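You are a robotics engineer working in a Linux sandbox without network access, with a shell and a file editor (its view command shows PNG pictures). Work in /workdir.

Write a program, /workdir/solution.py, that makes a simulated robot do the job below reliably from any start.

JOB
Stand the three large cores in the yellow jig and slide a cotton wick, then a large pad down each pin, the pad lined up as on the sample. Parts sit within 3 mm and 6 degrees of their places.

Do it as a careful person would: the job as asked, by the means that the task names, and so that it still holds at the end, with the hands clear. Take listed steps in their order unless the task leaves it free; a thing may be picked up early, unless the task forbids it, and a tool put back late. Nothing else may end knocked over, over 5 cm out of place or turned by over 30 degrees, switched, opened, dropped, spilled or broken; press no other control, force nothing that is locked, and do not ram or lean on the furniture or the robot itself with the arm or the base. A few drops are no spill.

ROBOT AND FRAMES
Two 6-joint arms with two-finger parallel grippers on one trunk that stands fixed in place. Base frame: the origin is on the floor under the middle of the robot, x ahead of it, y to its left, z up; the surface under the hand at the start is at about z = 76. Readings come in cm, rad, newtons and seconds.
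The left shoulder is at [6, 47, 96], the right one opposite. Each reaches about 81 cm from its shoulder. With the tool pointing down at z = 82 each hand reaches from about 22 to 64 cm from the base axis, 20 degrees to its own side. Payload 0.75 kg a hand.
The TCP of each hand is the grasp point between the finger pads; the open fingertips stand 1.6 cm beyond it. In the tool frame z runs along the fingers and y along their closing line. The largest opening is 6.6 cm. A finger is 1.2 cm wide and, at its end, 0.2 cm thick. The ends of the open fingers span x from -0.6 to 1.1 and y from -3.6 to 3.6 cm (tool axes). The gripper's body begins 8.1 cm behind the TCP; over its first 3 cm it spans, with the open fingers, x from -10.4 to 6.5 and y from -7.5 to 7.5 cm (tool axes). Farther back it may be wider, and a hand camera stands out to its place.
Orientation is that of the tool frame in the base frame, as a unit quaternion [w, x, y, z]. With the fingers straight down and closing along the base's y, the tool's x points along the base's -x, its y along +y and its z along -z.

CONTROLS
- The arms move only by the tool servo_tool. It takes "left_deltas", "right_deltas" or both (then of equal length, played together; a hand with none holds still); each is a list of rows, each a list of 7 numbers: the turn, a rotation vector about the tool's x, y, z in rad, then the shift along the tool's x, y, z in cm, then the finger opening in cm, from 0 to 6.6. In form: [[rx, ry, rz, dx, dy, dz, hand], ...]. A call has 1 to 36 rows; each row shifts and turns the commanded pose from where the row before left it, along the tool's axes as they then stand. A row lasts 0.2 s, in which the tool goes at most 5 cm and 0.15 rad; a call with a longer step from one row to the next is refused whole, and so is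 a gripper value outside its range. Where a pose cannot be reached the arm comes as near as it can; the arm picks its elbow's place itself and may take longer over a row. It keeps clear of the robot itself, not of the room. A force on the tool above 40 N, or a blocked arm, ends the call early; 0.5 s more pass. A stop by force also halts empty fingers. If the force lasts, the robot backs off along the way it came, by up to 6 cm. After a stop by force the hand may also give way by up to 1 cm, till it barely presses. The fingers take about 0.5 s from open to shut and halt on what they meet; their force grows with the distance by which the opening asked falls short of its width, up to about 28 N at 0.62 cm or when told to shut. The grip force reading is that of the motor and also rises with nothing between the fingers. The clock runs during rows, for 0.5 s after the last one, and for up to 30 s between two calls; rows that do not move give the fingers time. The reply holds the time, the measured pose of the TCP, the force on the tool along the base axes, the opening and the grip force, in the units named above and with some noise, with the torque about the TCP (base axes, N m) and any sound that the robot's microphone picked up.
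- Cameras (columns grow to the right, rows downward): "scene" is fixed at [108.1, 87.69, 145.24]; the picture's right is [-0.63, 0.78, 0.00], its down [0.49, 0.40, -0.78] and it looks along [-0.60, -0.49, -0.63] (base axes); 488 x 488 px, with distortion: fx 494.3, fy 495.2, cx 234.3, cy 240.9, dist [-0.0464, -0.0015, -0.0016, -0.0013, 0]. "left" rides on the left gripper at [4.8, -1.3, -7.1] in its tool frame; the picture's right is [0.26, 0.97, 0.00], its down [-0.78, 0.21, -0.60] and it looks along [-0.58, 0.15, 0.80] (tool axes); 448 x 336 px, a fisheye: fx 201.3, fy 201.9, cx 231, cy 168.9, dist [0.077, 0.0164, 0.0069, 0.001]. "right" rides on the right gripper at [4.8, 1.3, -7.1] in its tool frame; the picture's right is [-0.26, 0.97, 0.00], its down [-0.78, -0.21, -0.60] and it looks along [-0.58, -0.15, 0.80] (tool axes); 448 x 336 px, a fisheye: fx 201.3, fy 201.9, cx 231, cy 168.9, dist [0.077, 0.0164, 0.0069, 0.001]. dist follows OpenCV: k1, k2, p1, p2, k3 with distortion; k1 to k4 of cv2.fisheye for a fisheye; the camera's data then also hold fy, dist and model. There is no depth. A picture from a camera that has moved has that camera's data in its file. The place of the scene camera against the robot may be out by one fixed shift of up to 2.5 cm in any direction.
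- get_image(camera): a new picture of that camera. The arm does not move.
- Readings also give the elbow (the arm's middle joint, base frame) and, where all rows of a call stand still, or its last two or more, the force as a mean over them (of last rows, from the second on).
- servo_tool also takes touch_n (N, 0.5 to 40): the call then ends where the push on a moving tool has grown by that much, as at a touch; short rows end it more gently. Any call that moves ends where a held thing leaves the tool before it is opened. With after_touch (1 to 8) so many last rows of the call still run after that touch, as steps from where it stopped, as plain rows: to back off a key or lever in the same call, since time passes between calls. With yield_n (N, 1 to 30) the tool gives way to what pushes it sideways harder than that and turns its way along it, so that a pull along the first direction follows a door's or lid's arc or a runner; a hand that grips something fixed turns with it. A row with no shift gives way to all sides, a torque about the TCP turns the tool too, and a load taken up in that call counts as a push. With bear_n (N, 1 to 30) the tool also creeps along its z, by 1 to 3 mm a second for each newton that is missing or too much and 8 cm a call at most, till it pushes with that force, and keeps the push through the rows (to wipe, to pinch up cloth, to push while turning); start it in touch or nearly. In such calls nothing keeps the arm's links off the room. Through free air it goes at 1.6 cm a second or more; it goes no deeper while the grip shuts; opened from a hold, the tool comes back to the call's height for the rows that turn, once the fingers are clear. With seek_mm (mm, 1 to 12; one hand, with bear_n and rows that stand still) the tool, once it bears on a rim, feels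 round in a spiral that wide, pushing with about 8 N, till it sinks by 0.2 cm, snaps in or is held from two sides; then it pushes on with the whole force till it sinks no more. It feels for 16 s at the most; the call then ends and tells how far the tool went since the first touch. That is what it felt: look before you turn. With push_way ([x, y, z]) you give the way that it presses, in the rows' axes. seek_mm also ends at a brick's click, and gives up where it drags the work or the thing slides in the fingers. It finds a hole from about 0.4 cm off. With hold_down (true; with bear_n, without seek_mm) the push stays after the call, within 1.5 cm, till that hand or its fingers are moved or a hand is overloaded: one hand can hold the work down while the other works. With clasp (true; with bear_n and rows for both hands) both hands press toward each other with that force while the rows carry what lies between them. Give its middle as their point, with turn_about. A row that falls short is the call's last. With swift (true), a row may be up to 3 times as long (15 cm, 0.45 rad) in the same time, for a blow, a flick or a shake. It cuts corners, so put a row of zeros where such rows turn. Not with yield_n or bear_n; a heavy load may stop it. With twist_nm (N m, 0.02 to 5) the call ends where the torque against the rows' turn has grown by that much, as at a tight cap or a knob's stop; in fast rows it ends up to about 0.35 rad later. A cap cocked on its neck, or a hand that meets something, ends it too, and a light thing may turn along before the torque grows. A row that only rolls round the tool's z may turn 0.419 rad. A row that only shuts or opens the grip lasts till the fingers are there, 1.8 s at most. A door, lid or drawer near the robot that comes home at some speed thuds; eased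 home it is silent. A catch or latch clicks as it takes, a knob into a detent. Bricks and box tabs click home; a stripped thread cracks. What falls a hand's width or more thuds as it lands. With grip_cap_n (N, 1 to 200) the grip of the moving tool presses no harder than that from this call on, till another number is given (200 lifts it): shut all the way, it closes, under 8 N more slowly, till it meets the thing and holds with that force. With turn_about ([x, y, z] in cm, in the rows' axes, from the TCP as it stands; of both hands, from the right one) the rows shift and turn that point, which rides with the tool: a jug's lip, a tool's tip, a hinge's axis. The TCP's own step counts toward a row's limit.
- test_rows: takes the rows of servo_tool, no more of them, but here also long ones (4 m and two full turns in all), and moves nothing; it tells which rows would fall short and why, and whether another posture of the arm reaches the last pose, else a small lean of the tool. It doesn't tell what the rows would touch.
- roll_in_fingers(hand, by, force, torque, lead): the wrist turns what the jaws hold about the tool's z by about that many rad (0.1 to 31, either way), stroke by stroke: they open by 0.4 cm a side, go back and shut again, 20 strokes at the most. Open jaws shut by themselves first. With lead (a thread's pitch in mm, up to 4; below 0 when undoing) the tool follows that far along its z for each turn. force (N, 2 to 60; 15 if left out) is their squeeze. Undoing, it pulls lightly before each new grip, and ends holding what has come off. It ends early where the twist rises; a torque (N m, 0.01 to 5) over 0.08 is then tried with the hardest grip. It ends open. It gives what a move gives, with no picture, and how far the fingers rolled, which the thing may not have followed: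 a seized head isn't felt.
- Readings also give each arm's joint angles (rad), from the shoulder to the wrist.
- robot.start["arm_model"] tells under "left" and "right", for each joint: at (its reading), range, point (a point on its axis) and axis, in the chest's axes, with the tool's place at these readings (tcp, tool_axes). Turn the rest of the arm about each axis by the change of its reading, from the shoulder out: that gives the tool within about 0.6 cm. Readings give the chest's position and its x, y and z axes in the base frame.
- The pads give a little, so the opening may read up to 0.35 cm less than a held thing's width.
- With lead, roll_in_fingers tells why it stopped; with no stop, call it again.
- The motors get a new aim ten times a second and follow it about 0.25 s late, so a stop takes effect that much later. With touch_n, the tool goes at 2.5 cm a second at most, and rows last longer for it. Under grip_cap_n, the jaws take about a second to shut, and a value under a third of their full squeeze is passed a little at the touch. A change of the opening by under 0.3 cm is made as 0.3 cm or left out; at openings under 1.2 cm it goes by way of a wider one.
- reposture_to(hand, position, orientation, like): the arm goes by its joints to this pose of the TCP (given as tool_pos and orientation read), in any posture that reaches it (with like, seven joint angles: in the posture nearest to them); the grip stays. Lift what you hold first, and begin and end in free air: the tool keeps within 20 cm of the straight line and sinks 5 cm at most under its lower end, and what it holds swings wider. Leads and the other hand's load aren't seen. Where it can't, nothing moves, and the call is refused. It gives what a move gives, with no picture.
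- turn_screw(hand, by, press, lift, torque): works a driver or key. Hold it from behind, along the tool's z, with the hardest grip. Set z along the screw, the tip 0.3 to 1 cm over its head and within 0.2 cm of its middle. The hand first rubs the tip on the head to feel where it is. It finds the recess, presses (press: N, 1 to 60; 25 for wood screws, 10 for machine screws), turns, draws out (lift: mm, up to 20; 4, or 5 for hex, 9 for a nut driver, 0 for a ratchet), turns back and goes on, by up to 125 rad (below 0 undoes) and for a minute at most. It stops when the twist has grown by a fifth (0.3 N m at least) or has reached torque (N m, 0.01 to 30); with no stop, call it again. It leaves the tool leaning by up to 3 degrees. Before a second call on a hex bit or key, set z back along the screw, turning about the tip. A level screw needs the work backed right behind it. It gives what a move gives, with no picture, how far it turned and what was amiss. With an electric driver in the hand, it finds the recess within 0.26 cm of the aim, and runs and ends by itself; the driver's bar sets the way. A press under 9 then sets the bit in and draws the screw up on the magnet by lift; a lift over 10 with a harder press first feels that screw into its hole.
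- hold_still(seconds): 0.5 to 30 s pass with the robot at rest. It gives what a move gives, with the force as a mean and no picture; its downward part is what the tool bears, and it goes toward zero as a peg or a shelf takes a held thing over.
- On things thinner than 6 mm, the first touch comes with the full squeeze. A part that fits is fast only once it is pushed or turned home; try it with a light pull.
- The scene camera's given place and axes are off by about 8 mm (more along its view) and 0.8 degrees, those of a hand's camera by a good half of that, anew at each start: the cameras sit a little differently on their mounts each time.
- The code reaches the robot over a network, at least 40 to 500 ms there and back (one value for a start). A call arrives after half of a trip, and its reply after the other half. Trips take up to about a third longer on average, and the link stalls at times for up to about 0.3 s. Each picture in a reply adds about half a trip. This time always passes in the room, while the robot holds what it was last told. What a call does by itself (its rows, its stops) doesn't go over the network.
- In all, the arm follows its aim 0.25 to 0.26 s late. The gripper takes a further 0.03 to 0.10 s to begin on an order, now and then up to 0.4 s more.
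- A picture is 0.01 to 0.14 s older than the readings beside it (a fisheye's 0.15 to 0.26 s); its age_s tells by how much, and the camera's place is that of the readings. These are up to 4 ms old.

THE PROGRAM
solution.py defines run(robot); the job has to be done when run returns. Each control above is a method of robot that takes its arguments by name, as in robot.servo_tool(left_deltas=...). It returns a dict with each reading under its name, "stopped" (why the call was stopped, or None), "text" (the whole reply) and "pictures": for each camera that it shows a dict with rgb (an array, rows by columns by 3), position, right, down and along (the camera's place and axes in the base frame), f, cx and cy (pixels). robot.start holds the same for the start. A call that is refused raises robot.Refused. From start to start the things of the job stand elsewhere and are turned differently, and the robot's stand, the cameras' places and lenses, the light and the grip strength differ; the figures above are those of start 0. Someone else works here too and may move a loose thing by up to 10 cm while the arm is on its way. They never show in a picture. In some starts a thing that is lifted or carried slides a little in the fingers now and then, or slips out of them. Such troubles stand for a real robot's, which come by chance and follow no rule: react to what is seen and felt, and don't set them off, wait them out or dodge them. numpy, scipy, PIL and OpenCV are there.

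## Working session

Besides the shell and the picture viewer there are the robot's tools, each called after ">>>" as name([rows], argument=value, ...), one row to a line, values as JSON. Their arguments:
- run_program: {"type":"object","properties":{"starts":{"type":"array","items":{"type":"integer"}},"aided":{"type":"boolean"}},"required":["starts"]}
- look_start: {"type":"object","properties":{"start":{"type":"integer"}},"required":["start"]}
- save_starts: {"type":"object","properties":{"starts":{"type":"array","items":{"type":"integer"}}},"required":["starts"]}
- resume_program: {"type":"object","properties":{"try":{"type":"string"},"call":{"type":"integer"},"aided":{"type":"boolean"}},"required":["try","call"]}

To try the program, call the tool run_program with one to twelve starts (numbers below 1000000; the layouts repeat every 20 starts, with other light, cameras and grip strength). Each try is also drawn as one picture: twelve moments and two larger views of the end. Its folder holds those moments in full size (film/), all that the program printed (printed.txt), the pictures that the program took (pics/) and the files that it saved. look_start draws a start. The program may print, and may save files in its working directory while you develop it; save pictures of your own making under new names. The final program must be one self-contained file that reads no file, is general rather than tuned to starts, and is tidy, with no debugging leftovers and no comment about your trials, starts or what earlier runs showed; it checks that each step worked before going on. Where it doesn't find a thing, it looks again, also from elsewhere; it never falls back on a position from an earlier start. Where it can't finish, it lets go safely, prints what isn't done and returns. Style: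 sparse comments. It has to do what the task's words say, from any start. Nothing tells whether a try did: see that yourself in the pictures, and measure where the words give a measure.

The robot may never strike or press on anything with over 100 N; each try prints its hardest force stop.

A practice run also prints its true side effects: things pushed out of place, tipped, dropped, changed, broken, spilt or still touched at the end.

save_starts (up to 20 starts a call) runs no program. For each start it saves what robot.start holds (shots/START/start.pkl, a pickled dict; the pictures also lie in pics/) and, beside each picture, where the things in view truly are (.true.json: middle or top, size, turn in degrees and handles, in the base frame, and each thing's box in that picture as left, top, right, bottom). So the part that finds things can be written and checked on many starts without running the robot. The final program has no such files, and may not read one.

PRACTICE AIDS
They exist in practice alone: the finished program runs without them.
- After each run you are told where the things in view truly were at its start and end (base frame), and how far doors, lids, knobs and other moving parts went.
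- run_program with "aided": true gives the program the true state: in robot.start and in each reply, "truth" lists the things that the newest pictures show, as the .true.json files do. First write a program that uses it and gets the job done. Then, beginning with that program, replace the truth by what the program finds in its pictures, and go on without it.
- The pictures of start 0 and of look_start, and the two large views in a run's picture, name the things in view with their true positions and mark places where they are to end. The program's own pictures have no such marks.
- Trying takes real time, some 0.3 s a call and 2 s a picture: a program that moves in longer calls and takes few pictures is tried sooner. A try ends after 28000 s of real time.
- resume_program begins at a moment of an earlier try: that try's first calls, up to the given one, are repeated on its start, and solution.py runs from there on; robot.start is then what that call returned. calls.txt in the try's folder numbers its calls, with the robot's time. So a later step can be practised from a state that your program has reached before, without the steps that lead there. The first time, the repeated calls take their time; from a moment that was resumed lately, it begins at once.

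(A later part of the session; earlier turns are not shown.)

```bash
cd /workdir; cat src/c_hand.py src/d_plan.py
```

```text
# ---------------------------------------------------------------- hands

WIDE = 6.6
FIRM = 0.7  # The least grip force, in N, that shows something between resting fingers.
SHOULDER = np.eye(6)[1]
MOUNTS = {-1: step((4.8, -1.27, -7.1, -0.5435, -0.419, 1.2635)),
          1: step((4.8, 1.27, -7.1, -0.448, -0.583, 1.76))}
# Joint offsets, then where the base stands, then how the fingers sit on the wrist.
ARM_PRIOR = spread([0.035] * 6, [3] * 3, 0.012, 0.012, 0.07, [0.1] * 3, [0.006] * 3)
VIEW_NOISE = spread([0.04] * 3, [0.0018] * 3)
FIXTURES = [box((0, 0, -50.15), (200, 200, 50)), box((0, 0, 1.5), (1.9, 9.8, 1.5)),
            box((0, 0, 0), (2.2, 11.4, 0.6)), box(RACK, (1.3, 6.4, 0.8)), box(RACK, (0.2, 3.8, 2.4)),
            box(SAMPLE, (1.7, 2.4, 10.2)), box(SAMPLE, (1.7, 4.4, 0.6))]
CLUTTER = [box((18, 25.5, 0), (11.5, 10, 2.2)), box((25, 60, 0), (20, 21, 5)),
           box((36, 0, 0), (18, 40, 9))]


class Drive:
    """Learns how far the aim has to lead each joint: its sag, its friction, and the aim's own error."""

    PIVOT = pose((35, 0, 95))
    JITTER = spread([0.05] * 3, [0.002] * 3)

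    def __init__(self, side, q):
        self.side, self.aim = side, forward(side, q)
        self.band = np.array([0, -14, -4, 0, -2, 0, 1.6, 13, 6, 3, 3, 3.6]) / 1000
        self.covariance = spread([0.25] * 3, [0.005] * 3, np.array([0.5, 4, 2, 2, 2, 1, 0.5, 3, 2, 1, 1, 1]) / 1000)

    def lose_aim(self, q):
        self.aim = forward(self.side, q + 0.5 * self.terms(q, 0) @ self.band)
        self.covariance[:6], self.covariance[:, :6] = 0, 0
        self.covariance[:6, :6] = spread([0.4] * 3, [0.008] * 3)

    def terms(self, q, way):
        reach = UPPER * np.sin(q[1] + BEND) + FORE * np.sin(q[1] + q[2]) + 6 * np.sin(q[1] + q[2] + q[4])
        load = np.diag([1, np.clip(reach / 38 - 0.38, 0.4, 1.3), 1, 1, 1, 1])
        return np.hstack([load, load * way])

    def aim_for(self, q, way):
        return forward(self.side, q + self.terms(q, way) @ self.band)

    def learn(self, wanted, got, way, distance):
        def shifted(x):
            return self.PIVOT @ step(x) @ inv(self.PIVOT) @ self.aim

        J = linearise(lambda x: backward(self.side, shifted(x)), np.zeros(6))[1]
        own = linearise(lambda x: backward(self.side, self.aim @ step(x)), np.zeros(6))[1]
        moved = way != 0
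        H = np.hstack([-J, self.terms(wanted, way)])[moved]
        noise = (own @ self.JITTER @ own.T + spread([0.0012] * 6))[moved][:, moved]
        P = self.covariance + (0.02 + min(distance, 1)) * spread(
            [0.02] * 3, [0.0005] * 3, np.array([0.4, 3, 2, 2, 2, 1, 0.2, 1.5, 1, 0.5, 0.5, 0.5]) / 1000)
        gain = P @ H.T @ inv(H @ P @ H.T + noise)
        change = gain @ np.clip(wanted - got, -0.03, 0.03)[moved]
        self.aim, self.band, self.covariance = shifted(change[:6]), self.band + change[6:], P - gain @ H @ P


class Hand:
    """One arm with its gripper and camera: calibration, and moves that allow for joint friction."""

    def __init__(self, robot, name):
        self.robot, self.name, self.side = robot, name, 1 if name == "right" else -1
        self.mount, self.base = MOUNTS[self.side], pose((-48, 0, -76))
        self.x, self.covariance, self.sightings = np.zeros(18), ARM_PRIOR, []
        self.opening = WIDE
        self.read(robot.start)
        self.drive = Drive(self.side, self.q)

    def read(self, reply):
        """Takes in a reply; the tool's position refines the coarse joint readings."""
        name = self.name
        coarse = np.delete(np.array(reply[name + "_joint angles"], float), 2)
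        miss, J = linearise(lambda q: forward(self.side, q)[:, :3, 3] - reply[name + "_tool_pos"], coarse)
        self.q = coarse - J.T @ np.linalg.solve(J @ J.T + 100 * np.eye(3), miss)
        self.width, self.pinch = reply[name + "_gripper_width"], reply[name + "_finger_force"]
        self.force = np.array(reply[name + "_force"], float)  #D

    def tool_at(self, q, x=None):
        x = self.x if x is None else x
        return step(x[..., 6:12]) @ self.base @ forward(self.side, q + x[..., :6]) @ step(x[..., 12:])

    @property
    def tool(self):
        return self.tool_at(self.q)

    def joints(self, T):
        x = self.x
        return backward(self.side, inv(step(x[6:12]) @ self.base) @ T @ inv(step(x[12:]))) - x[:6]

    def platform(self):
        return box((0, 0, 80), (18, 60, 12), step(self.x[6:12]) @ self.base)

    def send(self, aims, **limits):
        """Runs the aim through these poses, a row each; tells why if the robot stopped early."""
        rows, drive = [], self.drive
        for aim in aims:
            d = unstep(inv(drive.aim) @ aim)
            parts = int(max(norm(d[:3]) / 4.8, norm(d[3:]) / 0.145)) + 1
            path = between(drive.aim, aim, np.linspace(0, 1, parts + 1))
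            rows += [[*np.roll(row, 3).round(7).tolist(), self.opening]
                     for row in unstep(inv(path[:-1]) @ path[1:])]
            drive.aim = aim
        for first in range(0, len(rows), 36):
            try:
                reply = self.robot.servo_tool(**{self.name + "_deltas": rows[first:first + 36]}, **limits)
                self.read(reply)
            except self.robot.Refused as refusal:
                reply = {"stopped": f"refused: {refusal}"}
            if reply["stopped"]:
                drive.lose_aim(self.q)
                return reply["stopped"]
        return None

    def follow(self, path, learn=True, resumes=3):
        """Leads the joints through a list of postures, then slackens them so that they stay."""
        aims, way, before, start = [], np.zeros(6), self.q, self.q
        for q in path:
            moves = np.abs(q - before) > (3e-4, 3e-4, 5e-4, 1e-3, 1e-3, 2e-3)
            way, before = np.where(moves, np.sign(q - before), way), np.where(moves, q, before)
            aims.append(self.drive.aim_for(q, way))
        stopped = self.send(aims + [aims[-1]] * 2 + [self.drive.aim_for(path[-1], 0)])
        if stopped and "left the tool" in stopped and resumes:
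            # Foam that yields in the fingers can be reported as lost while it is still there.
            self.grip(self.opening)
            if self.pinch > FIRM:
                return self.follow(path[norm(path - self.q, axis=1).argmin():], learn, resumes - 1)
        if stopped:
            raise Trouble(f"the {self.name} arm {stopped}")
        if learn:
            self.drive.learn(path[-1], self.q, way, np.abs(path[-1] - start).max())

    def sweep(self, *postures):
        """Goes through postures in joint space, easing in and out."""
        knots = np.array([self.q, *postures])
        dense = np.vstack([np.linspace(a, b, 20, endpoint=False) for a, b in zip(knots, knots[1:])]
                          + [knots[-1]])
        T = forward(self.side, dense)
        d = unstep(inv(T[:-1]) @ T[1:])
        time = np.r_[0, np.cumsum(np.max([norm(d[:, :3], axis=1) / 3.6, norm(d[:, 3:], axis=1) / 0.12,
                                          np.abs(np.diff(dense, axis=0)).max(1) / 0.13], 0) + 1e-6)]
        count = int(time[-1]) + 4
        speed = np.minimum(1, np.minimum(np.arange(count) + 1, count - np.arange(count) - 0.5) / 3)
        at = np.cumsum(speed) / speed.sum() * time[-1]
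        self.follow(np.column_stack([np.interp(at, time, joint) for joint in dense.T]))

    def straight(self, T, pace=0.6):
        """The postures on a straight way to a pose, about so many cm apart, or None."""
        d = unstep(inv(self.tool) @ T)
        count = int(max(norm(d[:3]) / pace, norm(d[3:]) / 0.06)) + 1
        path = self.joints(between(self.tool, T, np.arange(1, count + 1) / count))
        if leeway(path).min() > -0.1 and np.abs(np.diff(np.vstack([self.q, path]), axis=0)).max() < 0.4:
            return path
        return None

    def glide(self, T, pace=0.6, learn=True):
        path = self.straight(T, pace)
        if path is None:
            raise Trouble(f"the {self.name} arm cannot go straight to its aim")
        self.follow(path, learn)

    def towards(self, T, pace=0.7, learn=True):
        """Goes as far towards a pose as the arm can follow."""
        for share in (1, 0.75, 0.5, 0.25):
            path = self.straight(between(self.tool, T, share), pace)
            if path is not None:
                return self.follow(path, learn)

    def withdraw(self, shift):
        self.towards(pose(shift) @ self.tool)

    def sinking(self):
        """The shoulder's turn, and the tool's shift, for each cm that the shoulder alone lowers it."""
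        shift = linearise(lambda q: self.tool_at(q)[:, :3, 3], self.q)[1][:, 1]
        return SHOULDER / -shift[2], shift / -shift[2]

    def dip(self, T, lead):
        """Goes a short way down, for the first cm by the shoulder alone, which strays least."""
        start = self.q + np.outer(np.arange(1, 4) / 3 * lead, self.sinking()[0])
        rest = self.joints(between(self.tool_at(start[-1]), T, np.arange(1, 4) / 3))
        self.follow(np.vstack([start, start[-1:], rest]), learn=False)

    def settle(self, T, within=0.1, point=np.eye(4), tries=6):
        """Brings a point of the tool to where T puts it, with as few joints as will do."""
        goal, weight = T @ point, np.array([1, 1, 0.4, 3, 3, 3])

        def misses(q):
            here = self.tool_at(q) @ point
            return weight * np.hstack([here[:, :3, 3] - goal[:3, 3], unstep(inv(goal) @ here)[:, 3:]])

        for _ in range(tries):
            r, J = linearise(misses, self.q)
            log('  settle', r.round(2))  #D
            if not within < norm(r) < 2:
                return norm(r) <= within
            options = []
            for used in itertools.product((0, 1), repeat=6):
                A = J * used
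                d = -np.linalg.solve(A.T @ A + 4 * np.eye(6), A.T @ r)
                options.append((norm(r + A @ d) ** 2 + 4 * d @ d + 0.0007 * sum(used), list(d)))
            d = np.array(min(options)[1])
            count = int(np.abs(d).max() / 0.012) + 1
            self.follow(self.q + d * np.arange(1, count + 1)[:, None] / count)
        return norm(misses(self.q[None])) < within

    def grip(self, opening, **limits):
        self.opening = opening
        self.send([self.drive.aim] * 3, **limits)

    def picture(self):
        picture = self.robot.get_image(camera=self.name)["pictures"][self.name]
        view = View(picture, self.tool @ self.mount)
        view.q, view.width, view.whole = self.q, self.width, view.free
        self.mask_fingers(view)
        return view

    def mask_fingers(self, view):
        view.T, view.free = self.tool_at(view.q) @ self.mount, view.whole
        for s in (-1, 1):
            view.hide(apply(self.tool_at(view.q), finger_hull(s, view.width)))

    def find_fingers(self, views):
        """Works out how the camera sits from where it sees the fingers at several openings."""
        pairs = [(view.at(MOUNTS[self.side]), finger_outline(view.width)) for view in views]
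        for (view, _), original in zip(pairs, views):
            view.free = original.whole
        fit = search(pairs, np.eye(4), spread([0.4] * 3, [0.008] * 3))
        self.mount = inv(fit.T) @ MOUNTS[self.side]
        return fit

    def calibrate(self, view, rough=False):
        """Improves the arm's model from where the jig and the rack show in a picture."""
        view.T = self.tool_at(view.q) @ self.mount
        J = linearise(lambda x: unstep(view.T @ inv(self.tool_at(view.q, x) @ self.mount)), self.x)[1]
        doubt = J @ self.covariance @ J.T + VIEW_NOISE
        pairs = [(view, station_outline)]
        fit = search(pairs, np.eye(4), doubt) if rough else Fit(pairs, np.eye(4), doubt, (3, 2, 2))
        if fit.count < 50 or fit.support < 0.55:
            return None
        rows = np.linalg.qr(fit.rows, mode="r")[:6]
        rows = inv(np.linalg.cholesky(0.5 * np.eye(6) + rows[:, :6] @ VIEW_NOISE @ rows[:, :6].T)) @ rows
        self.sightings.append((view.q, inv(fit.T) @ view.T, rows))
        q, seen, rows = (np.array(column) for column in zip(*self.sightings))

        def misses(x):
            d = unstep(seen @ inv(self.tool_at(q, x[:, None]) @ self.mount))
            return (np.einsum("nij,knj->kni", rows[..., :6], d) + rows[..., 6]).reshape(len(x), -1)

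        for _ in range(4):
            r, J = linearise(misses, self.x)
            w = np.repeat(1 / (1 + (r.reshape(-1, 6) ** 2).sum(1) / 40), 6)
            self.covariance = inv(J.T @ (J * w[:, None]) + inv(ARM_PRIOR))
            self.x = self.x - self.covariance @ (J.T @ (w * r) + inv(ARM_PRIOR) @ self.x)
        view.T = self.tool_at(view.q) @ self.mount
        return fit


# ---------------------------------------------------------------- parts

FLIP_Z, FLIP_X = turn(Z, np.array([0, np.pi])), turn(X, np.array([0, np.pi]))


def leaning(frame, depth, angles):
    """Tool poses that close along a frame's x and lean from its z, with the camera below or above."""
    tools = frame @ turn(X, -np.array(angles) * DEG) @ pose(R=np.column_stack([Y, X, -Z]))
    return (tools[:, None] @ FLIP_Z @ pose((-0.3, 0, -depth))).reshape(-1, 4, 4)


class Grip:
    """Ways to hold a part across one width, in sets of a given merit."""

    def __init__(self, width, *sets):
        self.width, self.opening = width, width + 1.3
        self.holds = np.vstack([holds for _, holds in sets])
        self.merit = np.hstack([np.full(len(holds), merit) for merit, holds in sets])


def across(width, height):
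    """A grip from above on the long sides of an oval part, the more upright the better."""
    frame = pose(height * Z) @ turn(Z, 90 * DEG)
    return Grip(width, *((0.7 - 0.004 * angle, leaning(frame, 1.1, [angle])) for angle in range(0, 61, 10)))


class Kind:
    """A sort of part, with its z along the pin or the bore.

    The first grip is for fitting it, the last for putting it right; any may shift it out of a
    tight spot. Its origin lies `seat` above the table or the core's flange when it is home, and
    `foot` above its own lower end, which has to pass the pocket's mouth or the pin's tip at the
    height `mouth`. At home it may be turned by `swing` degrees.
    """

    def __init__(self, name, outline, blocks, same, grips, rests, force, seat, foot, mouth, swing):
        self.name, self.outline, self.blocks, self.same = name, outline, blocks, same.reshape(-1, 4, 4)
        self.grips, self.rests, self.force, self.swing = grips, np.array(rests), force, swing
        self.seat, self.foot, self.stroke = seat, foot, mouth + foot - seat
        self.spheres = np.vstack([grid(*(np.linspace(c - h, c + h, int(h * 1.5) + 2)
                                         for c, h in zip(*block)), [0]) for block in blocks])


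CORE = Kind("core", core_outline, same=FLIP_Z, force=25, seat=5.25, foot=4.7, mouth=2.95, swing=4.5,
            blocks=[((0, 0, -2.3), (1.95, 0.9, 2.3)), ((0, 0, -0.2), (2.2, 1.2, 0.2)),
                    ((0, 0, 2.3), (0.2, 0.2, 2.3))],
            grips=[Grip(4.4, (1, leaning(pose(-0.2 * Z), 0.9, range(30, 141, 5)))),
                   Grip(3.8, (0.7, leaning(pose(-3.2 * Z), 1.0, range(50, 141, 10)))),
                   across(2.45, -0.2)],
            rests=[*(pose(1.25 * Z) @ turn(X, 85 * DEG) @ FLIP_Z), pose(4.7 * Z)])
WICK = Kind("wick", wick_outline, force=10, seat=1.8, foot=1.2, mouth=PIN_TIP, swing=91,
            same=turn(Z, np.arange(0, 360, 20) * DEG)[:, None] @ FLIP_X,
            blocks=[((0, 0, 0), (0.4, 0.4, 1.2))],
            grips=[Grip(0.8, (1, leaning(pose(0.4 * Z), 1.1, (25, 32))[::2]),
                        (0.5, leaning(pose((0, 0.05, 0.2)), 1.45, (55, 62, 70))))],
            rests=[pose(0.4 * Z) @ turn(X, 90 * DEG), pose(1.2 * Z)])
PAD = Kind("pad", pad_outline, force=12, seat=1.72, foot=1.7, mouth=PIN_TIP, swing=2.5,
           same=FLIP_Z[:, None] @ FLIP_X, blocks=[((0, 0, 0), (2.2, 1.25, 1.7))],
           grips=[Grip(4.4, (1, leaning(pose(0.1 * Z), 0.9, range(25, 91, 5)))),
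                  Grip(3.4, (0.7, leaning(turn(X, 90 * DEG) @ turn(Z, 90 * DEG), 0.9, range(0, 51, 10)))),
                  across(2.5, 0)],
           rests=[pose(1.25 * Z) @ turn(X, 90 * DEG), pose(1.7 * Z)])
ORDER = (CORE, WICK, PAD)


class Part:
    def __init__(self, kind, T):
        self.kind, self.T, self.placed = kind, T, False

    def boxes(self, grow=0.0):
        return [box(centre, np.add(half, grow), self.T) for centre, half in self.kind.blocks]


def on_table(T, shift, swing):
    """The covariance of a part that is free to slide and turn on the table."""
    return free_in(pose(T[:3, 3]), T, shift, shift, 0.1, 0.035, 0.035, swing)


def colour_mask(view, kind):
    """Where a picture has the part's colours: black and amber for a core, white for the others."""
    low, high = view.rgb.min(2), view.rgb.max(2)
    table = np.median(high[view.free & (view.rgb[..., 1] > 1.4 * view.rgb[..., 0] + 8)])
    if kind is CORE:
        return (high < 0.55 * table) | (view.planes[..., YELLOW] > 0.12 * high + 6)
    return (low > 0.75 * high) & (high > 0.8 * table)


def find_parts(kind, views, taken, wanted):
    """Up to so many loose parts of a kind on the table, away from the boxes that are taken."""
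    size, cell = (5 if kind is WICK else 11), 0.25
    share, seen = 0, 0
    for view in views:
        mask = colour_mask(view, kind).astype(np.float32)
        flat, free, points = plan_view(view, mask, 1.3 * kind.rests[0][2, 3], (1, 6), (21.5, 39), cell)
        eye = view.T[:3, 3] - points
        weight = free * (eye[..., 2] / norm(eye, axis=-1)) ** 3 / norm(eye, axis=-1) ** 2
        share, seen = share + flat * weight, seen + weight
    bare = distance(points.reshape(-1, 3), taken).reshape(share.shape) > 0.3
    share = bare * share / (seen + 1e-5)
    blob = cv2.blur(share, (size, size)) - cv2.blur(share, (3 * size, 3 * size))
    found = []
    for _ in range(16):
        at = np.unravel_index(blob.argmax(), blob.shape)
        if blob[at] < 0.15 or sum(merit > 0.85 for merit, _ in found) >= wanted:
            break
        log('   spot', points[at][:2], round(blob[at], 2))  #D
        blob[norm(points - points[at], axis=-1) < 0.28 * size] = 0
        fits, found = found + identify(kind, views, points[at] * (1, 1, 0)), []
        for merit, T in sorted(fits, key=lambda fit: -fit[0]):
            if merit > (0.72 if kind is PAD else 0.66) and all(norm(T[:3, 3] - other[:3, 3]) > 0.25 * size for _, other in found):
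                found.append((merit, T))
    return found[:wanted]


def best_views(views, spot):
    """The few pictures that show a place best."""
    around = spot * (1, 1, 0) + grid((-2, 0, 2), (-2, 0, 2), [max(spot[2], 1.5)])
    views = [view for view in views if view.free[view.pixel(view.project(around))].mean() > 0.7]
    return sorted(views, key=lambda view: norm(view.T[:3, 3] - spot) ** 2 / view.T[2, 3])[:3]


def identify(kind, views, spot):
    """Tries a part in each way it can rest near a spot; gives how well each does, and its pose."""
    views = best_views(views, spot)
    if not views:
        return []
    shifts = np.arange(-5, 5.1) * (0.15 if kind is WICK else 0.3)
    shifts = pose(spot + grid(shifts, shifts, [0])[np.roll(np.arange(121), -60)])
    middle = pose((0, 0, 2.4 if kind is CORE else 0))
    results = []
    for rest, odds in zip(kind.rests, (0, 0.12, 0.12)):
        tried = []
        for yaw in np.arange(0, 360 if kind is CORE else 180, 12) * DEG:
            poses = shifts @ turn(Z, yaw) @ pose((rest @ middle)[:3, 3] * (1, 1, 0)) @ rest
            merit = sum(view.match(kind.outline((inv(poses[0]) @ view.T)[:3, 3])[::2], poses) for view in views)
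            tried.append((merit.max() / len(views), poses[merit.argmax()]))
        merit, T = max(tried, key=lambda entry: entry[0])
        if merit > 0.25:
            fit = Fit([(view, kind.outline) for view in views], T, on_table(T, 0.4, 0.15), (4, 3, 3, 2, 2))
            results.append((fit.support - odds, fit.T))
    return results
```

```bash
cd /workdir; cat src/e_bench.py
```

```text
# ---------------------------------------------------------------- moving about

PARKED = np.array([0.15, -0.3, 1.9, 0, 1.45, 0])
Move = collections.namedtuple("Move", "hand part grip hold goal stopover")


def weakest(a, b):
    return np.minimum(a, b) + 0.1 * (a + b)


def likest(part, goal):
    """Of the like ways for a part to sit at a goal, the one nearest to how it is turned now."""
    ways = goal @ part.kind.same
    return ways[(ways[:, :3, :3] * part.T[:3, :3]).sum((1, 2)).argmax()]


def pick_path(T):
    return np.stack([T, T @ pose(-3 * Z), T @ pose(-7 * Z), pose(3.5 * Z) @ T], -3)


def place_path(T, height):
    return np.stack([T, pose(height / 2 * Z) @ T, pose((height + 1) * Z) @ T, T @ pose(-4 * Z)], -3)


class Bench:
    """The two hands, the parts, and the ways between them."""

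    def __init__(self, robot):
        self.hands = [Hand(robot, "left"), Hand(robot, "right")]
        self.parts, self.held, self.in_hand = [], None, None
        self.setbacks, self.random = 0, np.random.default_rng(0)

    def part_boxes(self, *without):
        return [b for part in self.parts if part not in (*without, self.held) for b in part.boxes()]

    def obstacles(self, hand, *without):
        return FIXTURES + CLUTTER + [hand.platform()] + self.part_boxes(*without)

    def body(self, hand):
        spheres = gripper_spheres(hand.side, hand.width if self.held else max(hand.opening, hand.width))
        if self.held is None:
            return spheres
        load = self.held.kind.spheres.copy()
        load[:, :3] = apply(self.in_hand, load[:, :3])
        return np.vstack([spheres, load])

    @staticmethod
    def is_parked(hand):
        return np.abs(hand.q - PARKED).max() < 0.15

    def route(self, hand, q):
        """Postures that lead to another, drawn back or raised as far as is needed; None if there are none."""
        spheres, boxes = self.body(hand), self.obstacles(hand)
        ends = gaps(hand.tool_at(np.array([hand.q, q])), spheres, boxes).min(-1)
        back = hand.straight(hand.tool @ pose(-5 * Z))
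        lifts = sorted(itertools.product((0, 0.06, 0.14, 0.27, 0.45), repeat=2), key=sum)
        starts = [hand.q] if back is None else [hand.q, back[-1]]
        for room, folded, start, lift in itertools.product((2, 0.6), (False, True), starts, lifts):
            knots = [hand.q, start, *(p - up * SHOULDER for p, up in zip((start, q), lift)), q]
            if folded:
                knots.insert(3, np.r_[(start[0] + q[0]) / 2, -0.1, 1.4, 0, 1.2, (start[5] + q[5]) / 2])
            path = hand.tool_at(np.vstack([np.linspace(a, b, int(np.abs(b - a).max() / 0.04) + 2)
                                           for a, b in zip(knots, knots[1:])]))
            away = norm(path[:, None, :3, 3] - path[[0, -1], :3, 3], axis=-1)
            needed = np.minimum((ends - 0.3 + 0.1 * room * away).min(1), room)
            if all(np.all(gaps(path[k::4], spheres, boxes).min(-1) > needed[k::4]) for k in (2, 0, 1, 3)):
                return knots[1:]
        return None

    def travel(self, hand, q):
        """Takes a hand to a posture, with the other one out of the way."""
        for other in self.hands:
            if other is not hand and q is not PARKED and not self.is_parked(other):
                self.travel(other, PARKED)
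        knots = self.route(hand, q) if leeway(q) > -0.1 else None
        if knots is None:
            raise Trouble(f"there is no free way for the {hand.name} arm")
        hand.sweep(*knots)

    def viewpoint(self, hand, target, span, steep=(55, 70, 85), headings=range(0, 360, 20), near=None):
        """The handiest posture that shows a point beside the fingers from so far off, or None."""
        heading, slope, roll = grid(headings, steep, range(0, 360, 20)).T * DEG
        tools = (pose(target) @ turn(Z, heading) @ turn(Y, np.pi / 2 + slope) @ turn(Z, roll)
                 @ pose(-span * Z) @ turn(X, -0.38) @ inv(hand.mount))
        q = hand.joints(tools)
        room = leeway(q)
        cost = norm((q - (hand.q if near is None else near)) * (2, 2, 2, 1, 1, 0.6), axis=1)
        order = [i for i in np.argsort(cost - 3 * np.minimum(room, 0.3)) if room[i] > 0.03]
        spheres, boxes = self.body(hand), self.obstacles(hand)
        return next((q[i] for i in order if gaps(tools[i], spheres, boxes).min() > 2.5), None)

    def look(self, hand, target, span, **how):
        q = self.viewpoint(hand, target, span, **how)
        if q is None or self.route(hand, q) is None:
            return None
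        self.travel(hand, q)
        return hand.picture()

    def get_bearings(self, hand):
        """Finds the jig and calibrates a hand; gives the pictures that this took."""
        for x, y in ((0, 0), (-6, -10), (-6, 10), (6, 0)):
            view = self.look(hand, (x, y, 0), 30, steep=(65, 80))
            jig = view and spot_jig(view)
            if jig is not None:
                break
        else:
            raise Trouble("the jig was not found")
        hand.base, views, s = inv(jig) @ hand.base, [view], -hand.side
        tour = [((-5, 0, 0), 22, 50, 0, 3.5, 0), ((0, 0, 0), 19, 45, -60, 5, 0),
                ((-9, 14 * s, 0), 28, 80, -20, WIDE, 0), ((-2, 22 * s, 0), 28, 85, -60, WIDE, -2.6),
                ((-6, 4 * s, 0), 22, 85, 0, WIDE, -2.6)]
        for target, span, slope, heading, hand.opening, roll in tour:
            view = self.look(hand, target, span, steep=(slope - 8, slope), near=np.r_[hand.q[:5], roll],
                             headings=s * heading + np.array([-20, 0, 20]))
            views += [view] if view else []
            if len(views) == 4 and view and hand.find_fingers(views).support < 0.5:
                raise Trouble(f"the {hand.name} camera does not show the fingers")
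        for view in views:
            hand.mask_fingers(view)
            hand.calibrate(view, rough=True)
        for view in views:
            hand.mask_fingers(view)
        return views

    # ------------------------------------------------------------ choosing grips

    def ease(self, hand, paths, opening, boxes=None):
        """How comfortably a hand can go through each of these short paths; -inf where it cannot."""
        q = hand.joints(paths)
        room = leeway(q).min(-1)
        able = (room > 0) & (np.abs(q - q[..., :1, :]).max((-1, -2)) < 1)
        ease = np.where(able, np.minimum(room / 0.35, 1), -np.inf)
        if boxes is not None and able.any():
            spheres = gripper_spheres(hand.side, opening)
            gap = gaps(paths[able], spheres, boxes).min(1)
            tips = spheres[:, 2] > -2
            spare = np.minimum(gap[:, tips].min(1) / 0.3, gap[:, ~tips].min(1) / 1.2)
            ease[able] = np.where(spare > 0, ease[able] * np.minimum(0.2 + spare, 1), -np.inf)
        return ease

    def pick_ease(self, hand, part, tools, grip, exact=True):
        ease = self.ease(hand, pick_path(tools), grip.opening, self.obstacles(hand, part) if exact else None)
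        # After setbacks in a row, chance has a say, so that what failed is not just tried again.
        return ease * self.random.uniform(1 - np.clip(0.25 * (self.setbacks - 1), 0, 0.7), 1, ease.shape)

    def place_ease(self, hand, part, tools, opening, height, exact=True):
        return self.ease(hand, place_path(tools, height), opening, self.obstacles(hand, part) if exact else None)

    def plan(self, parts, goals):
        """The best next move: straight to a goal, or to a stopover on the table for a new grip."""
        kind = parts[0].kind
        grip = kind.grips[0]
        holds = kind.same[:, None] @ grip.holds
        takes = np.array([[self.pick_ease(hand, part, part.T @ holds, grip) for part in parts]
                          for hand in self.hands])[:, :, None]
        puts = np.array([[self.place_ease(hand, parts[0], goal @ holds, grip.opening, kind.stroke).max(0)
                          for goal in goals] for hand in self.hands]) * grip.merit
        direct = weakest(takes, puts[:, None, :, None])
        h, p, g, side, k = np.unravel_index(direct.argmax(), direct.shape)
        best = (direct.max(), Move(self.hands[h], parts[p], grip, holds[side, k], g, None))
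        if best[0] < 0.5:
            g = puts.max((0, 2)).argmax()
            for part in sorted(parts, key=lambda part: norm(part.T[:3, 3] - goals[g][:3, 3])):
                ease, move = self.plan_stopover(part, self.ways_to_take(part), puts[:, g])
                if 0.6 * ease > best[0]:
                    best = (0.6 * ease, move)
                if ease > 0.5:
                    break
        if best[0] < 0:
            raise Trouble(f"no way was found to handle a {kind.name}")
        return best[1]

    def plan_adjustment(self, part, goal, number):
        """The handiest way to take hold of a part that is in its pocket or on its pin already."""
        grip = part.kind.grips[-1]
        holds = (part.kind.same[:, None] @ grip.holds).reshape(-1, 4, 4)
        ease = np.array([self.pick_ease(hand, part, part.T @ holds, grip)
                         * (0.2 + self.pick_ease(hand, part, likest(part, goal) @ holds, grip).clip(0))
                         for hand in self.hands])
        h, k = np.unravel_index((ease * np.tile(grip.merit, len(part.kind.same))).argmax(), ease.shape)
        if ease[h, k] < 0:
            raise Trouble(f"a {part.kind.name} cannot be taken hold of to put it right")
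        return Move(self.hands[h], part, grip, holds[k], number, None)

    def ways_to_take(self, part):
        """For each hand and grip, some of the holds that can be had, and their ease."""
        ways = []
        for hand, grip in itertools.product(self.hands, part.kind.grips):
            holds = part.kind.same[:, None] @ grip.holds
            ease = (self.pick_ease(hand, part, part.T @ holds, grip) * grip.merit).ravel()
            able = np.flatnonzero(ease > 0)
            able = able[::len(able) // 12 + 1]
            if len(able):
                ways.append((hand, grip, holds.reshape(-1, 4, 4)[able], ease[able]))
        return ways

    def free_places(self, part):
        """Poses on the bare table for a part, resting as nearly as may be the way it is now."""
        kind = part.kind
        rests = (kind.rests[:, None] @ kind.same).reshape(-1, 4, 4)
        rest = rests[(rests[:, 2, :3] @ part.T[2, :3]).argmax()]
        x, y, yaw = grid(np.arange(-16, 4, 3), np.arange(-27, 36, 3), np.arange(0, 360, 20) * DEG).T
        places = pose(np.column_stack([x, y, 0 * x])) @ turn(Z, yaw) @ rest
        spheres = kind.spheres[::3]
        room = gaps(places, spheres, FIXTURES[1:] + CLUTTER + self.part_boxes(part)).min(1)
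        edge = (apply(places, spheres[:, :3])[..., :2] - (-19, -31)).min((1, 2))
        return places[(room > 2) & (edge > 0)]

    def plan_stopover(self, part, ways, puts):
        """The best place to lay a part down, so that a hand can take it in a hold that puts allows."""
        if not ways:
            return -np.inf, None
        main, places = part.kind.grips[0], self.free_places(part)
        moves = [(hand, part, grip, hold) for hand, grip, holds, _ in ways for hold in holds]

        def rate(places, exact):
            there = np.hstack([self.place_ease(hand, part, places[:, None] @ holds, grip.opening, 2, exact)
                               .clip(None, ease) for hand, grip, holds, ease in ways])
            again = places[:, None, None] @ part.kind.same[:, None]
            onward = [np.minimum(self.pick_ease(hand, part, again @ main.holds[put > 0], main, exact), put[put > 0])
                      .max((1, 2), initial=-np.inf) for hand, put in zip(self.hands, puts)]
            carry = norm(places[:, :3, 3] - part.T[:3, 3], axis=1)
            return weakest(there.max(1), np.max(onward, 0)) - 0.003 * carry, there.argmax(1)

        rough = rate(places, False)[0]
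        order = [i for i in np.argsort(-rough) if rough[i] > 0]
        best = (-np.inf, None)
        for first in range(0, min(len(order), 300), 10):
            some = places[order[first:first + 10]]
            ease, way = rate(some, True)
            k = ease.argmax()
            if ease[k] > best[0]:
                best = (ease[k], Move(*moves[way[k]], None, some[k]))
            if best[0] > 0.8 * rough[order[first]]:
                break
        return best
```

```bash
cd /workdir; cat src/f_job.py
```

```text
# ---------------------------------------------------------------- the job

SCREENS = [FIXTURES[1], box(SAMPLE + 5 * Z, (1.2, 2.2, 3.5))]
SEATS = [pose((0, y, CORE.seat)) @ turn(Z, 90 * DEG) for y in POCKETS]
PEGS = [pose(RACK + (0, y, 1.8)) for y in (-3.6, 0, 3.6)]
PINCH = pose((0.3, 0, 1))
ROLL = spread(0, 0, 0, 0, 0, 0.1)  # An oval part may roll as the fingers shut on it.
SEATED = spread(0.12, 0.12, 0.25, 0.03, 0.03, 0.12)
NARROW = 5.2  # The widest opening that has room between two stacks.
MAX_STEPS, MAX_SETBACKS = 50, 8


def misfit(T, goal):
    """How far a part is from its goal: sideways and upward in cm, in tilt and turn in degrees."""
    d = inv(goal) @ T
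    swing = np.arctan2(d[1, 0], d[0, 0]) / DEG
    return norm(d[:2, 3]), (T - goal)[2, 3], np.arccos(min(abs(d[2, 2]), 1)) / DEG, abs((swing + 90) % 180 - 90)


def is_home(kind, T, goal, slack=1.0):
    return np.all(np.less(misfit(T, goal), slack * np.array([0.35, 0.3, 6, kind.swing])))


def is_entered(kind, T, goal):
    """Whether a part is in its pocket or on its pin, home or not."""
    return np.all(np.less(misfit(T, goal), (0.7, kind.stroke, 20, 91)))


def home(index, kind):
    return SEATS[index] if kind is CORE else SEATS[index] @ pose(kind.seat * Z)


def perches(kind, goal):
    """Where a part may have come to rest: at its goal, turned about its pin, or on top of the wick."""
    if kind is not PAD:
        return [goal]
    return [pose(up * Z) @ goal @ turn(Z, yaw * DEG) for up in (0, 2.9) for yaw in (0, 30, -30, 60, -60, 90)]


class Job(Bench):
    def __init__(self, robot):
        super().__init__(robot)
        self.parts, self.stacks = [Part(WICK, peg) for peg in PEGS], [[] for _ in POCKETS]
        self.move, self.gripped, self.glimpses, self.lost_at = None, None, [], RACK

    def waiting(self, kind):
        """The stacks that need a part of this kind next."""
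        return [index for index, stack in enumerate(self.stacks) if len(stack) == ORDER.index(kind)]

    def loose(self, kind):
        return [part for part in self.parts if part.kind is kind and not part.placed]

    def missing(self, kind):
        return len(POCKETS) - sum(part.kind is kind for part in self.parts)

    # ------------------------------------------------------------ seeing

    def screened(self, view, part=None):
        """A view without what the other parts and the fixtures hide."""
        boxes = self.part_boxes(part) + (SCREENS if part else SCREENS[1:])
        return view.behind(boxes + view.screens)

    def locate(self, part, views, T, covariance, method=search):
        fit = method([(self.screened(view, part), part.kind.outline) for view in views], T, covariance)
        log('  locate', part.kind.name, [v.n for v in views], 'sup %.2f n %d' % (fit.support, fit.count), 'moved', delta(T, fit.T), 'true', against(part.kind, fit.T, views[-1]))  #D
        note(what='fit', kind=part.kind.name, views=[v.n for v in views], Ts=[v.T for v in views], T=fit.T, prior=T, screens=[self.screened(v, part).screens for v in views])  #D
        return fit

    def look_closely(self, hand, point):
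        """Pictures of a point from two sides."""
        hand.opening = WIDE
        views = [self.look(hand, point, 14, steep=(30, 45), headings=side * np.arange(15, 90, 15)) for side in (-1, 1)]
        return [view for view in views if view]

    def look_down(self, hand, point):
        """A picture from well above a point, which shows how a pad is turned, by either hand."""
        for hand in sorted(self.hands, key=lambda other: other is not hand):
            hand.opening = WIDE
            view = self.look(hand, point, 15, steep=(58, 70))
            if view:
                return [view]
        return []

    def confirm(self, hand, part, views, places, covariance):
        """Finds a part at one of the places where it may be, looking again from elsewhere if need be."""
        for again in (False, True):
            views = self.look_closely(hand, places[0][:3, 3]) if again else views
            fits = []
            for place in places if views else []:
                fits.append(self.locate(part, views, place, covariance))
                if fits[-1].support > 0.75:
                    break
            best = max(fits, key=lambda fit: fit.support, default=None)
            if best and best.support > (0.57 if again else 0.68):
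                part.T = best.T
                return
        self.lose(part, "is not where it was put")

    def survey(self, views):
        """Checks the parts on the table against these pictures and adds those that are missing."""
        for part in self.loose(CORE) + self.loose(PAD):
            near = best_views(views, part.T[:3, 3])
            if near and part.T[2, 3] < 3:
                fit = self.locate(part, near, part.T, on_table(part.T, 0.3, 0.1), Fit)
                part.T = fit.T
                if fit.support < 0.6:
                    self.parts.remove(part)
        for peg in PEGS:
            wick, near = Part(WICK, peg), best_views(views, peg[:3, 3])
            if near and self.missing(WICK) and np.all(distance(peg[None, :3, 3], self.part_boxes()) > 0.5):
                if self.locate(wick, near, peg, on_table(peg, 0.1, 0.01), Fit).support > 0.55:
                    self.parts.append(wick)
        screens = [b for part in self.parts if part.placed for b in part.boxes()] + SCREENS
        for kind in (CORE, PAD, WICK):
            if self.missing(kind):
                found = find_parts(kind, [view.behind(screens) for view in views],
                                   FIXTURES[1:] + self.part_boxes(), self.missing(kind))
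                log(kind.name, [(round(m, 2), T[:2, 3].round(1), against(kind, T, views[0])) for m, T in found])  #D
                self.parts += [Part(kind, T) for _, T in found]

    def check_others(self, view, part):
        """Notices in passing when a part that lay nearby has gone."""
        for other in self.loose(CORE) + self.loose(PAD):
            if other is not part and norm((other.T - view.T)[:3, 3]) < 28:
                fit = self.locate(other, [view], other.T, on_table(other.T, 0.3, 0.1), Fit)
                if fit.count > 40 and fit.support < 0.35:
                    self.lose(other, "has been moved")

    def hunt(self):
        """Looks for missing parts where one was lost, then all over the table, then more closely."""
        for span, spots in ((20, self.lost_at[:2] + grid((-4, 4), (-5, 5))),
                            (27, grid((-11, 8), (-22, -5, 12, 28))),
                            (16, grid((-15, -5, 7), range(-26, 35, 12)))):
            if not any(self.missing(kind) for kind in ORDER):
                return
            views = []
            for hand in sorted(self.hands, key=Bench.is_parked):
                hand.opening = WIDE
                views += [self.look(hand, (x, y, 0), span, steep=(60, 75, 88))
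                          for x, y in spots if (y < 0) == (hand.side > 0)]
            if any(views):
                self.survey([view for view in views if view])

    def is_holding(self, hand):
        return hand.width > self.move.grip.width / 2 and hand.pinch > FIRM

    def track(self, hand):
        """Takes a picture, and follows how the held part sits in the fingers, where it may slide."""
        view, kind = hand.picture(), self.held.kind
        if not self.is_holding(hand):
            raise Trouble(f"the {kind.name} has left the fingers")
        ratio = min(hand.width / self.move.grip.width, 1) if kind is PAD else 1
        glimpse = (view.at(hand.mount), squashed(kind.outline, self.in_hand[1, :3], ratio))
        T, doubt = self.gripped
        if self.glimpses:
            fit = Fit([glimpse], self.in_hand, free_in(PINCH, T, [0.04] * 3, [0.02] * 3), (2, 2))
        else:
            fit = search([glimpse], T, doubt)
        log('  track', view.n, 'sup %.2f n %d' % (fit.support, fit.count), hand.width, hand.pinch)  #D
        if fit.support < 0.72:
            loose = free_in(PINCH, self.in_hand, 0.35, 0.04, 0.35, 0.02, 0.12, 0.02) + ROLL
            slid = search([glimpse], self.in_hand, loose)
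            log('    slid', 'sup %.2f n %d' % (slid.support, slid.count), delta(self.in_hand, slid.T))  #D
            if slid.support > max(0.62, fit.support + 0.2):
                T, doubt = self.gripped = self.in_hand, loose
                fit, self.in_hand, self.glimpses = slid, slid.T, []
        if fit.support > 0.5:
            self.glimpses = self.glimpses[-2:] + [glimpse]
            self.in_hand = Fit(self.glimpses, T, doubt, (2, 2), start=fit.T).T
        log('    in hand', self.in_hand[:3, 3].round(2), delta(T, self.in_hand), against(self.held.kind, hand.tool @ self.in_hand, view))  #D
        note(what='fit', kind=self.held.kind.name, views=[view.n], Ts=[view.T], T=hand.tool @ self.in_hand, prior=T, screens=[[]], ratio=ratio)  #D
        return view.behind(Part(kind, hand.tool @ self.in_hand).boxes(0.1))

    # ------------------------------------------------------------ taking and laying down

    def lose(self, part, why):
        self.parts.remove(part)
        self.lost_at = part.T[:3, 3]
        raise Trouble(f"a {part.kind.name} {why}")

    def approach(self, hand, part, grip, hold):
        """Brings the open fingers round a part, looking at it on the way."""
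        start, views = part.T, []
        doubt = on_table(start, *((0.25, 0.1) if part.kind is WICK else (0.5, 0.12)))
        hand.opening = grip.opening
        self.travel(hand, hand.joints(start @ hold @ pose(-7 * Z)))
        for back in (3, 0):
            views.append(hand.picture())
            fit = self.locate(part, views, start, doubt)
            if fit.support < 0.58:
                self.lose(part, "is not where it was")
            part.T = fit.T
            if back and not self.setbacks:
                self.check_others(views[0], part)
            if misfit(part.T, start)[0] > 0.6 and self.pick_ease(hand, part, (part.T @ hold)[None], grip) < 0:
                raise Trouble(f"a {part.kind.name} has to be taken another way")
            hand.glide(part.T @ hold @ pose(-back * Z), 0.6 + 0.2 * back)
        hand.settle(part.T @ hold, 0.12)
        part.T = self.locate(part, views + [hand.picture()], part.T, doubt / 4, Fit).T

    def clasp(self, hand, part, grip, squeeze):
        """Shuts the fingers on a part; the foam pad is only squeezed by a share of its width."""
        T = inv(hand.tool) @ part.T
        width = grip.width * (1 - squeeze) if part.kind is PAD else grip.width - 0.1
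        hand.grip(width if part.kind is PAD else 0, grip_cap_n=part.kind.force)
        log('  grip', hand.width, hand.pinch, hand.force)  #D
        if not width - 0.4 < hand.width < grip.width + 0.3:
            raise Trouble(f"a {part.kind.name} was missed by the fingers")
        self.held, self.in_hand, self.glimpses = part, pose(-T[1, 3] * Y) @ T, []
        self.gripped = self.in_hand, free_in(PINCH, self.in_hand, 0.07, 0.03, 0.07, 0.015, 0.025, 0.015) + ROLL

    def tool_for(self, T, height=0.0):
        return pose(height * Z) @ T @ inv(self.in_hand)

    def release(self, hand, opening):
        """Lets go and draws back; gives a picture from there."""
        self.held = None
        hand.grip(opening)
        hand.withdraw(-4 * hand.tool[:3, 2])
        return hand.picture()

    def lay_down(self, hand, place):
        self.travel(hand, hand.joints(self.tool_for(place, 2.5)))
        self.track(hand)
        hand.glide(self.tool_for(place, 0.7))
        with contextlib.suppress(Trouble):
            hand.glide(self.tool_for(place, -0.1), 0.3, learn=False)
        part, self.held.T = self.held, place
        self.confirm(hand, part, [self.release(hand, self.move.grip.opening)], [place], on_table(place, 0.4, 0.12))

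    # ------------------------------------------------------------ fitting

    def facing(self, hand, goal):
        """Of the like ways for the held part to sit at a goal, the one that suits the arm best."""
        kind = self.held.kind
        ways = goal @ kind.same
        ease = self.place_ease(hand, self.held, ways @ inv(self.in_hand), self.move.grip.width + 0.3, kind.stroke)
        if ease.max() < 0:
            raise Trouble(f"the {kind.name} cannot be fitted as it is held")
        return ways[ease.argmax()]

    def vantage(self, hand, view, over, side, outline, T):
        """A tool pose to one side of another, from where the hand and its load hide little of a thing."""
        across = over[:3, 1]
        ahead, aside = grid((0, 2.5, 4, -3), (0, 1, 2, 3)).T
        tools = pose(np.outer(ahead, np.cross(Z, across)) * np.sign(np.cross(Z, across) @ over[:3, 2])
                     + np.outer(side * aside, across)) @ over
        q = hand.joints(tools)
        able = (leeway(q) > 0.03) & (np.abs(q - q[0]).max(1) < 0.7)
        able &= gaps(tools, self.body(hand), self.obstacles(hand)).min(1) > 0.7
        merit = 0.12 * aside - 0.04 * np.abs(ahead)
        for k, tool in enumerate(tools):
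            there = view.at(tool @ hand.mount).behind(Part(self.held.kind, tool @ self.in_hand).boxes(0.1))
            merit[k] += there.sees(apply(T, outline((inv(T) @ there.T)[:3, 3])[:, :3])).mean()
        log('  vantage', ahead[np.where(able, merit, -1).argmax()], aside[np.where(able, merit, -1).argmax()], np.where(able, merit, -1).max().round(2))  #D
        return tools[np.where(able, merit, -1).argmax()]

    def sight(self, hand, view, goal, core):
        """Looks at a pocket or a pin from both sides, and gives the goal as this hand sees it."""
        kind, views = self.held.kind, []
        thing = (core_outline, core.T) if core else (station_outline, np.eye(4))
        for side in (-1, 1):
            tool = self.vantage(hand, view, self.tool_for(goal, kind.stroke + 1.2), side, *thing)
            self.travel(hand, hand.joints(tool))
            views.append(self.track(hand))
        if core is None:
            fit = Fit([(self.screened(view), station_outline) for view in views], np.eye(4),
                      free_in(goal, np.eye(4), [0.15] * 3, [0.006] * 3), (4, 3, 2, 2))
            log('  station', 'sup %.2f n %d' % (fit.support, fit.count), delta(goal, fit.T @ goal))  #D
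            return fit.T @ goal
        fit = self.locate(core, views, core.T, spread([0.15] * 3, [0.015] * 3))
        return fit.T @ inv(core.T) @ goal if fit.support > 0.5 else goal

    def height_over(self, hand, goal):
        return (hand.tool @ self.in_hand - goal)[2, 3]

    def enter(self, hand, goal, core):
        """Gets the held part into its pocket or over its pin; gives the goal as last seen."""
        view = self.track(hand)
        kind, gap = self.held.kind, 0.4
        nominal = self.facing(hand, goal)
        foot = pose(-kind.foot * np.sign(nominal[2, 2]) * Z)
        for shift in (0, 0, 0.12, -0.12, 0.2, -0.2):
            goal = self.sight(hand, view, nominal, core)
            # The line of sight is the least certain direction, so later tries feel along it.
            aim = pose(shift * unit((goal - hand.tool @ hand.mount)[:3, 3] * (1, 1, 0))) @ goal
            hand.glide(self.tool_for(goal, kind.stroke + gap + 0.3), 0.7)
            for _ in range(2):
                before = self.in_hand
                over = pose(-gap * hand.sinking()[1]) @ self.tool_for(aim, kind.stroke)
                hand.settle(over, 0.07 if kind is WICK else 0.1, self.in_hand @ foot, tries=8)
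                self.track(hand)
                if norm((before @ foot - self.in_hand @ foot)[:3, 3]) < 0.08:
                    break
            log('  over', delta(goal @ foot, hand.tool @ self.in_hand @ foot) - np.r_[kind.stroke * Z, 0, 0, 0])  #D
            hand.dip(self.tool_for(aim, kind.stroke - 1.1), gap + 0.2)
            if kind is PAD:
                self.track(hand)
            log('  dipped', delta(goal @ foot, hand.tool @ self.in_hand @ foot) - np.r_[kind.stroke * Z, 0, 0, 0], hand.force)  #D
            if self.height_over(hand, goal) < kind.stroke - 0.55:
                return goal
            hand.glide(pose(1.5 * Z) @ hand.tool, 0.5, learn=False)
        raise Trouble(f"the {kind.name} does not go in")

    def slide_home(self, hand, goal):
        """Lowers the held part to its seat in stages, easing it where it catches."""
        heights = [h for h in (2.4, 1.2) if h < self.height_over(hand, goal) - 0.4] + [-0.15]
        nudges = [0.15 * X, -0.15 * X, 0.15 * Y, -0.15 * Y]
        while heights:
            with contextlib.suppress(Trouble):
                hand.glide(self.tool_for(goal, heights[0]), 0.35, learn=False)
            log('  down', heights[0], delta(goal, hand.tool @ self.in_hand), hand.force, hand.width, hand.pinch)  #D
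            if self.height_over(hand, goal) < heights[0] + 0.55:
                heights.pop(0)
            elif not nudges:
                return
            else:
                with contextlib.suppress(Trouble):
                    hand.glide(pose(nudges.pop()) @ self.tool_for(goal, heights[0] + 0.3), 0.3, learn=False)

    def fit(self, hand, part, index):
        """Carries the held part to a stack and slides it down."""
        core = None if part.kind is CORE else self.stacks[index][0]
        goal = self.enter(hand, home(index, part.kind), core)
        if part.kind is PAD:
            # A squeezed pad's bore is too narrow for the wick. Eased, it may slide down by itself.
            hand.settle(self.tool_for(goal, 3.4), 0.15, self.in_hand, tries=3)
            for squeeze in (0.75, 0.4):
                hand.grip(self.move.grip.width - squeeze)
            log('  eased', hand.width, hand.pinch)  #D
            if hand.pinch < FIRM / 2:
                return
        self.slide_home(hand, goal)

    def adjust(self, hand, part, index):
        """Turns and presses home a part that is in its pocket or on its pin already."""
        goal = likest(part, home(index, part.kind))
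        if misfit(part.T, goal)[0] < 0.3:
            goal[:2, 3] = part.T[:2, 3]
        height = self.height_over(hand, goal)
        with contextlib.suppress(Trouble):
            hand.towards(self.tool_for(goal, height + 0.1), 0.35, learn=False)
            hand.settle(self.tool_for(goal, height + 0.1), 0.07, self.in_hand, tries=4)
        log('  turned', delta(goal, hand.tool @ self.in_hand), hand.force, hand.width, hand.pinch)  #D
        if height > 0.2:
            self.slide_home(hand, goal)

    def finish(self, hand, part, index):
        """Lets go of a fitted part and looks how it sits; tells whether it is home."""
        goal = home(index, part.kind)
        if part.kind is CORE and (hand.tool @ self.in_hand)[:3, 0] @ goal[:3, 0] < 0:
            goal = goal @ FLIP_Z[1]
        part.T = goal
        views = [self.release(hand, min(self.move.grip.opening, NARROW))]
        if part.kind is PAD and unit((views[0].T - goal)[:3, 3])[2] < 0.8:
            views = self.look_down(hand, goal[:3, 3])
        self.confirm(hand, part, views, perches(part.kind, goal), SEATED)
        log('  misfit', np.round(misfit(part.T, goal), 2))  #D
        if not is_home(part.kind, part.T, goal, slack=min(1 + 0.15 * self.setbacks, 1.5)):
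            return False
        self.stacks[index].append(part)
        part.T, part.placed, self.setbacks = goal, True, 0
        return True

    def move_one(self, kind):
        """Fits one more part of a kind, puts one right, or lays one down where it can be taken better."""
        indices, parts = self.waiting(kind), self.loose(kind)
        goals = [home(index, kind) for index in indices]
        amiss = [(part, goal, k) for part in parts for k, goal in enumerate(goals)
                 if is_entered(kind, part.T, goal)]
        self.move = self.plan_adjustment(*amiss[0]) if amiss else self.plan(parts, goals)
        hand, part, grip, hold, k, stopover = self.move
        log('MOVE', kind.name, hand.name, part.T[:2, 3].round(1), grip.width, describe(hold), goals[k][1, 3].round(1) if stopover is None else stopover[:2, 3].round(0), 'ADJUST' * bool(amiss))  #D
        self.approach(hand, part, grip, hold)
        self.clasp(hand, part, grip, squeeze=0.14 if amiss else 0.25)
        if amiss:
            self.adjust(hand, part, indices[k])
        else:
            hand.glide(pose(3.5 * Z) @ hand.tool, 0.5)
            if stopover is not None:
                return self.lay_down(hand, stopover)
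            self.fit(hand, part, indices[k])
        if not self.finish(hand, part, indices[k]) and amiss:
            raise Trouble(f"a {kind.name} does not sit right yet")

    # ------------------------------------------------------------ the course of the work

    def free_hand(self):
        """Lays down what is still held after a step has gone wrong, and draws the hand back."""
        hand, part, grip = self.move.hand, self.held, self.move.grip
        if part is not None and self.is_holding(hand):
            hand.withdraw(np.clip(12.5 - (hand.tool @ self.in_hand)[2, 3], 1, 6) * Z)
            places = self.free_places(part)
            ease = self.place_ease(hand, part, places @ inv(self.in_hand), grip.opening, 2)
            self.lay_down(hand, places[(ease - 0.01 * norm(places[:, :3, 3] - hand.tool[:3, 3], axis=1)).argmax()])
        elif hand.opening < grip.width + 0.5 or part is not None:
            if part is not None:
                self.parts.remove(part)
                self.lost_at = hand.tool[:3, 3]
            self.held = None
            hand.grip(grip.opening)
            hand.withdraw(-4 * hand.tool[:3, 2])

    def inspect(self):
        """Looks over the finished stacks; a pad that is amiss is taken off the list of those done."""
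        for index, stack in enumerate(self.stacks):
            hand, pad, goal = self.move.hand, stack.pop(), home(index, PAD)
            pad.placed = False
            self.confirm(hand, pad, self.look_down(hand, goal[:3, 3]), perches(PAD, goal), SEATED)
            log('  INSPECT', np.round(misfit(pad.T, goal), 2))  #D
            if not is_home(PAD, pad.T, goal, slack=1.6):
                raise Trouble("a pad has shifted on its pin")
            stack.append(pad)
            pad.placed = True

    def begin(self):
        self.survey([view for hand in self.hands for view in self.get_bearings(hand)])

    def work(self):
        """Goes on until every stack is seen to be right; tells whether it got there."""
        self.begin()
        for _ in range(MAX_STEPS):
            try:
                if self.move:
                    self.free_hand()
                self.hunt()
                checkpoint(self)  #D
                if all(len(stack) == len(ORDER) for stack in self.stacks):
                    self.inspect()
                    return True
                kind = next(kind for kind in ORDER if self.waiting(kind))
                if not self.loose(kind):
                    raise Trouble(f"a {kind.name} cannot be found")
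                self.move_one(kind)
            except Trouble as trouble:
                print(f"Setback: {trouble}.")
                log('TROUBLE', trouble)  #D
                self.setbacks += 1
                if self.setbacks > MAX_SETBACKS:
                    break
        return False

    def stand_down(self):
        """Lets go of whatever is held, as low as it can be brought, and parks both hands."""
        if self.held is not None:
            with contextlib.suppress(Trouble):
                self.free_hand()
        if self.held is not None:
            hand, self.held = self.move.hand, None
            aim = hand.drive.aim
            hand.send([pose(-hand.tool[2, 3] * Z) @ aim], touch_n=12)
            hand.grip(self.move.grip.opening)
        for hand in sorted(self.hands, key=Bench.is_parked):
            with contextlib.suppress(Trouble):
                if self.route(hand, PARKED) is None:
                    hand.withdraw(-6 * hand.tool[:3, 2])
                self.travel(hand, PARKED)


def run(robot):
    job, done = Job(robot), False
    try:
        done = job.work()
    except (Trouble, np.linalg.LinAlgError) as trouble:
        print(f"Stopping: {trouble}.")
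    job.stand_down()
    if done:
        print("Done: each of the three cores stands in the jig with its wick and its pad.")
        return
    print("The job is not finished.")
    for number, stack in enumerate(job.stacks, 1):
        if len(stack) < len(ORDER):
            print(f"Pocket {number} from the right lacks its " + ", ".join(k.name for k in ORDER[len(stack):]) + ".")
```

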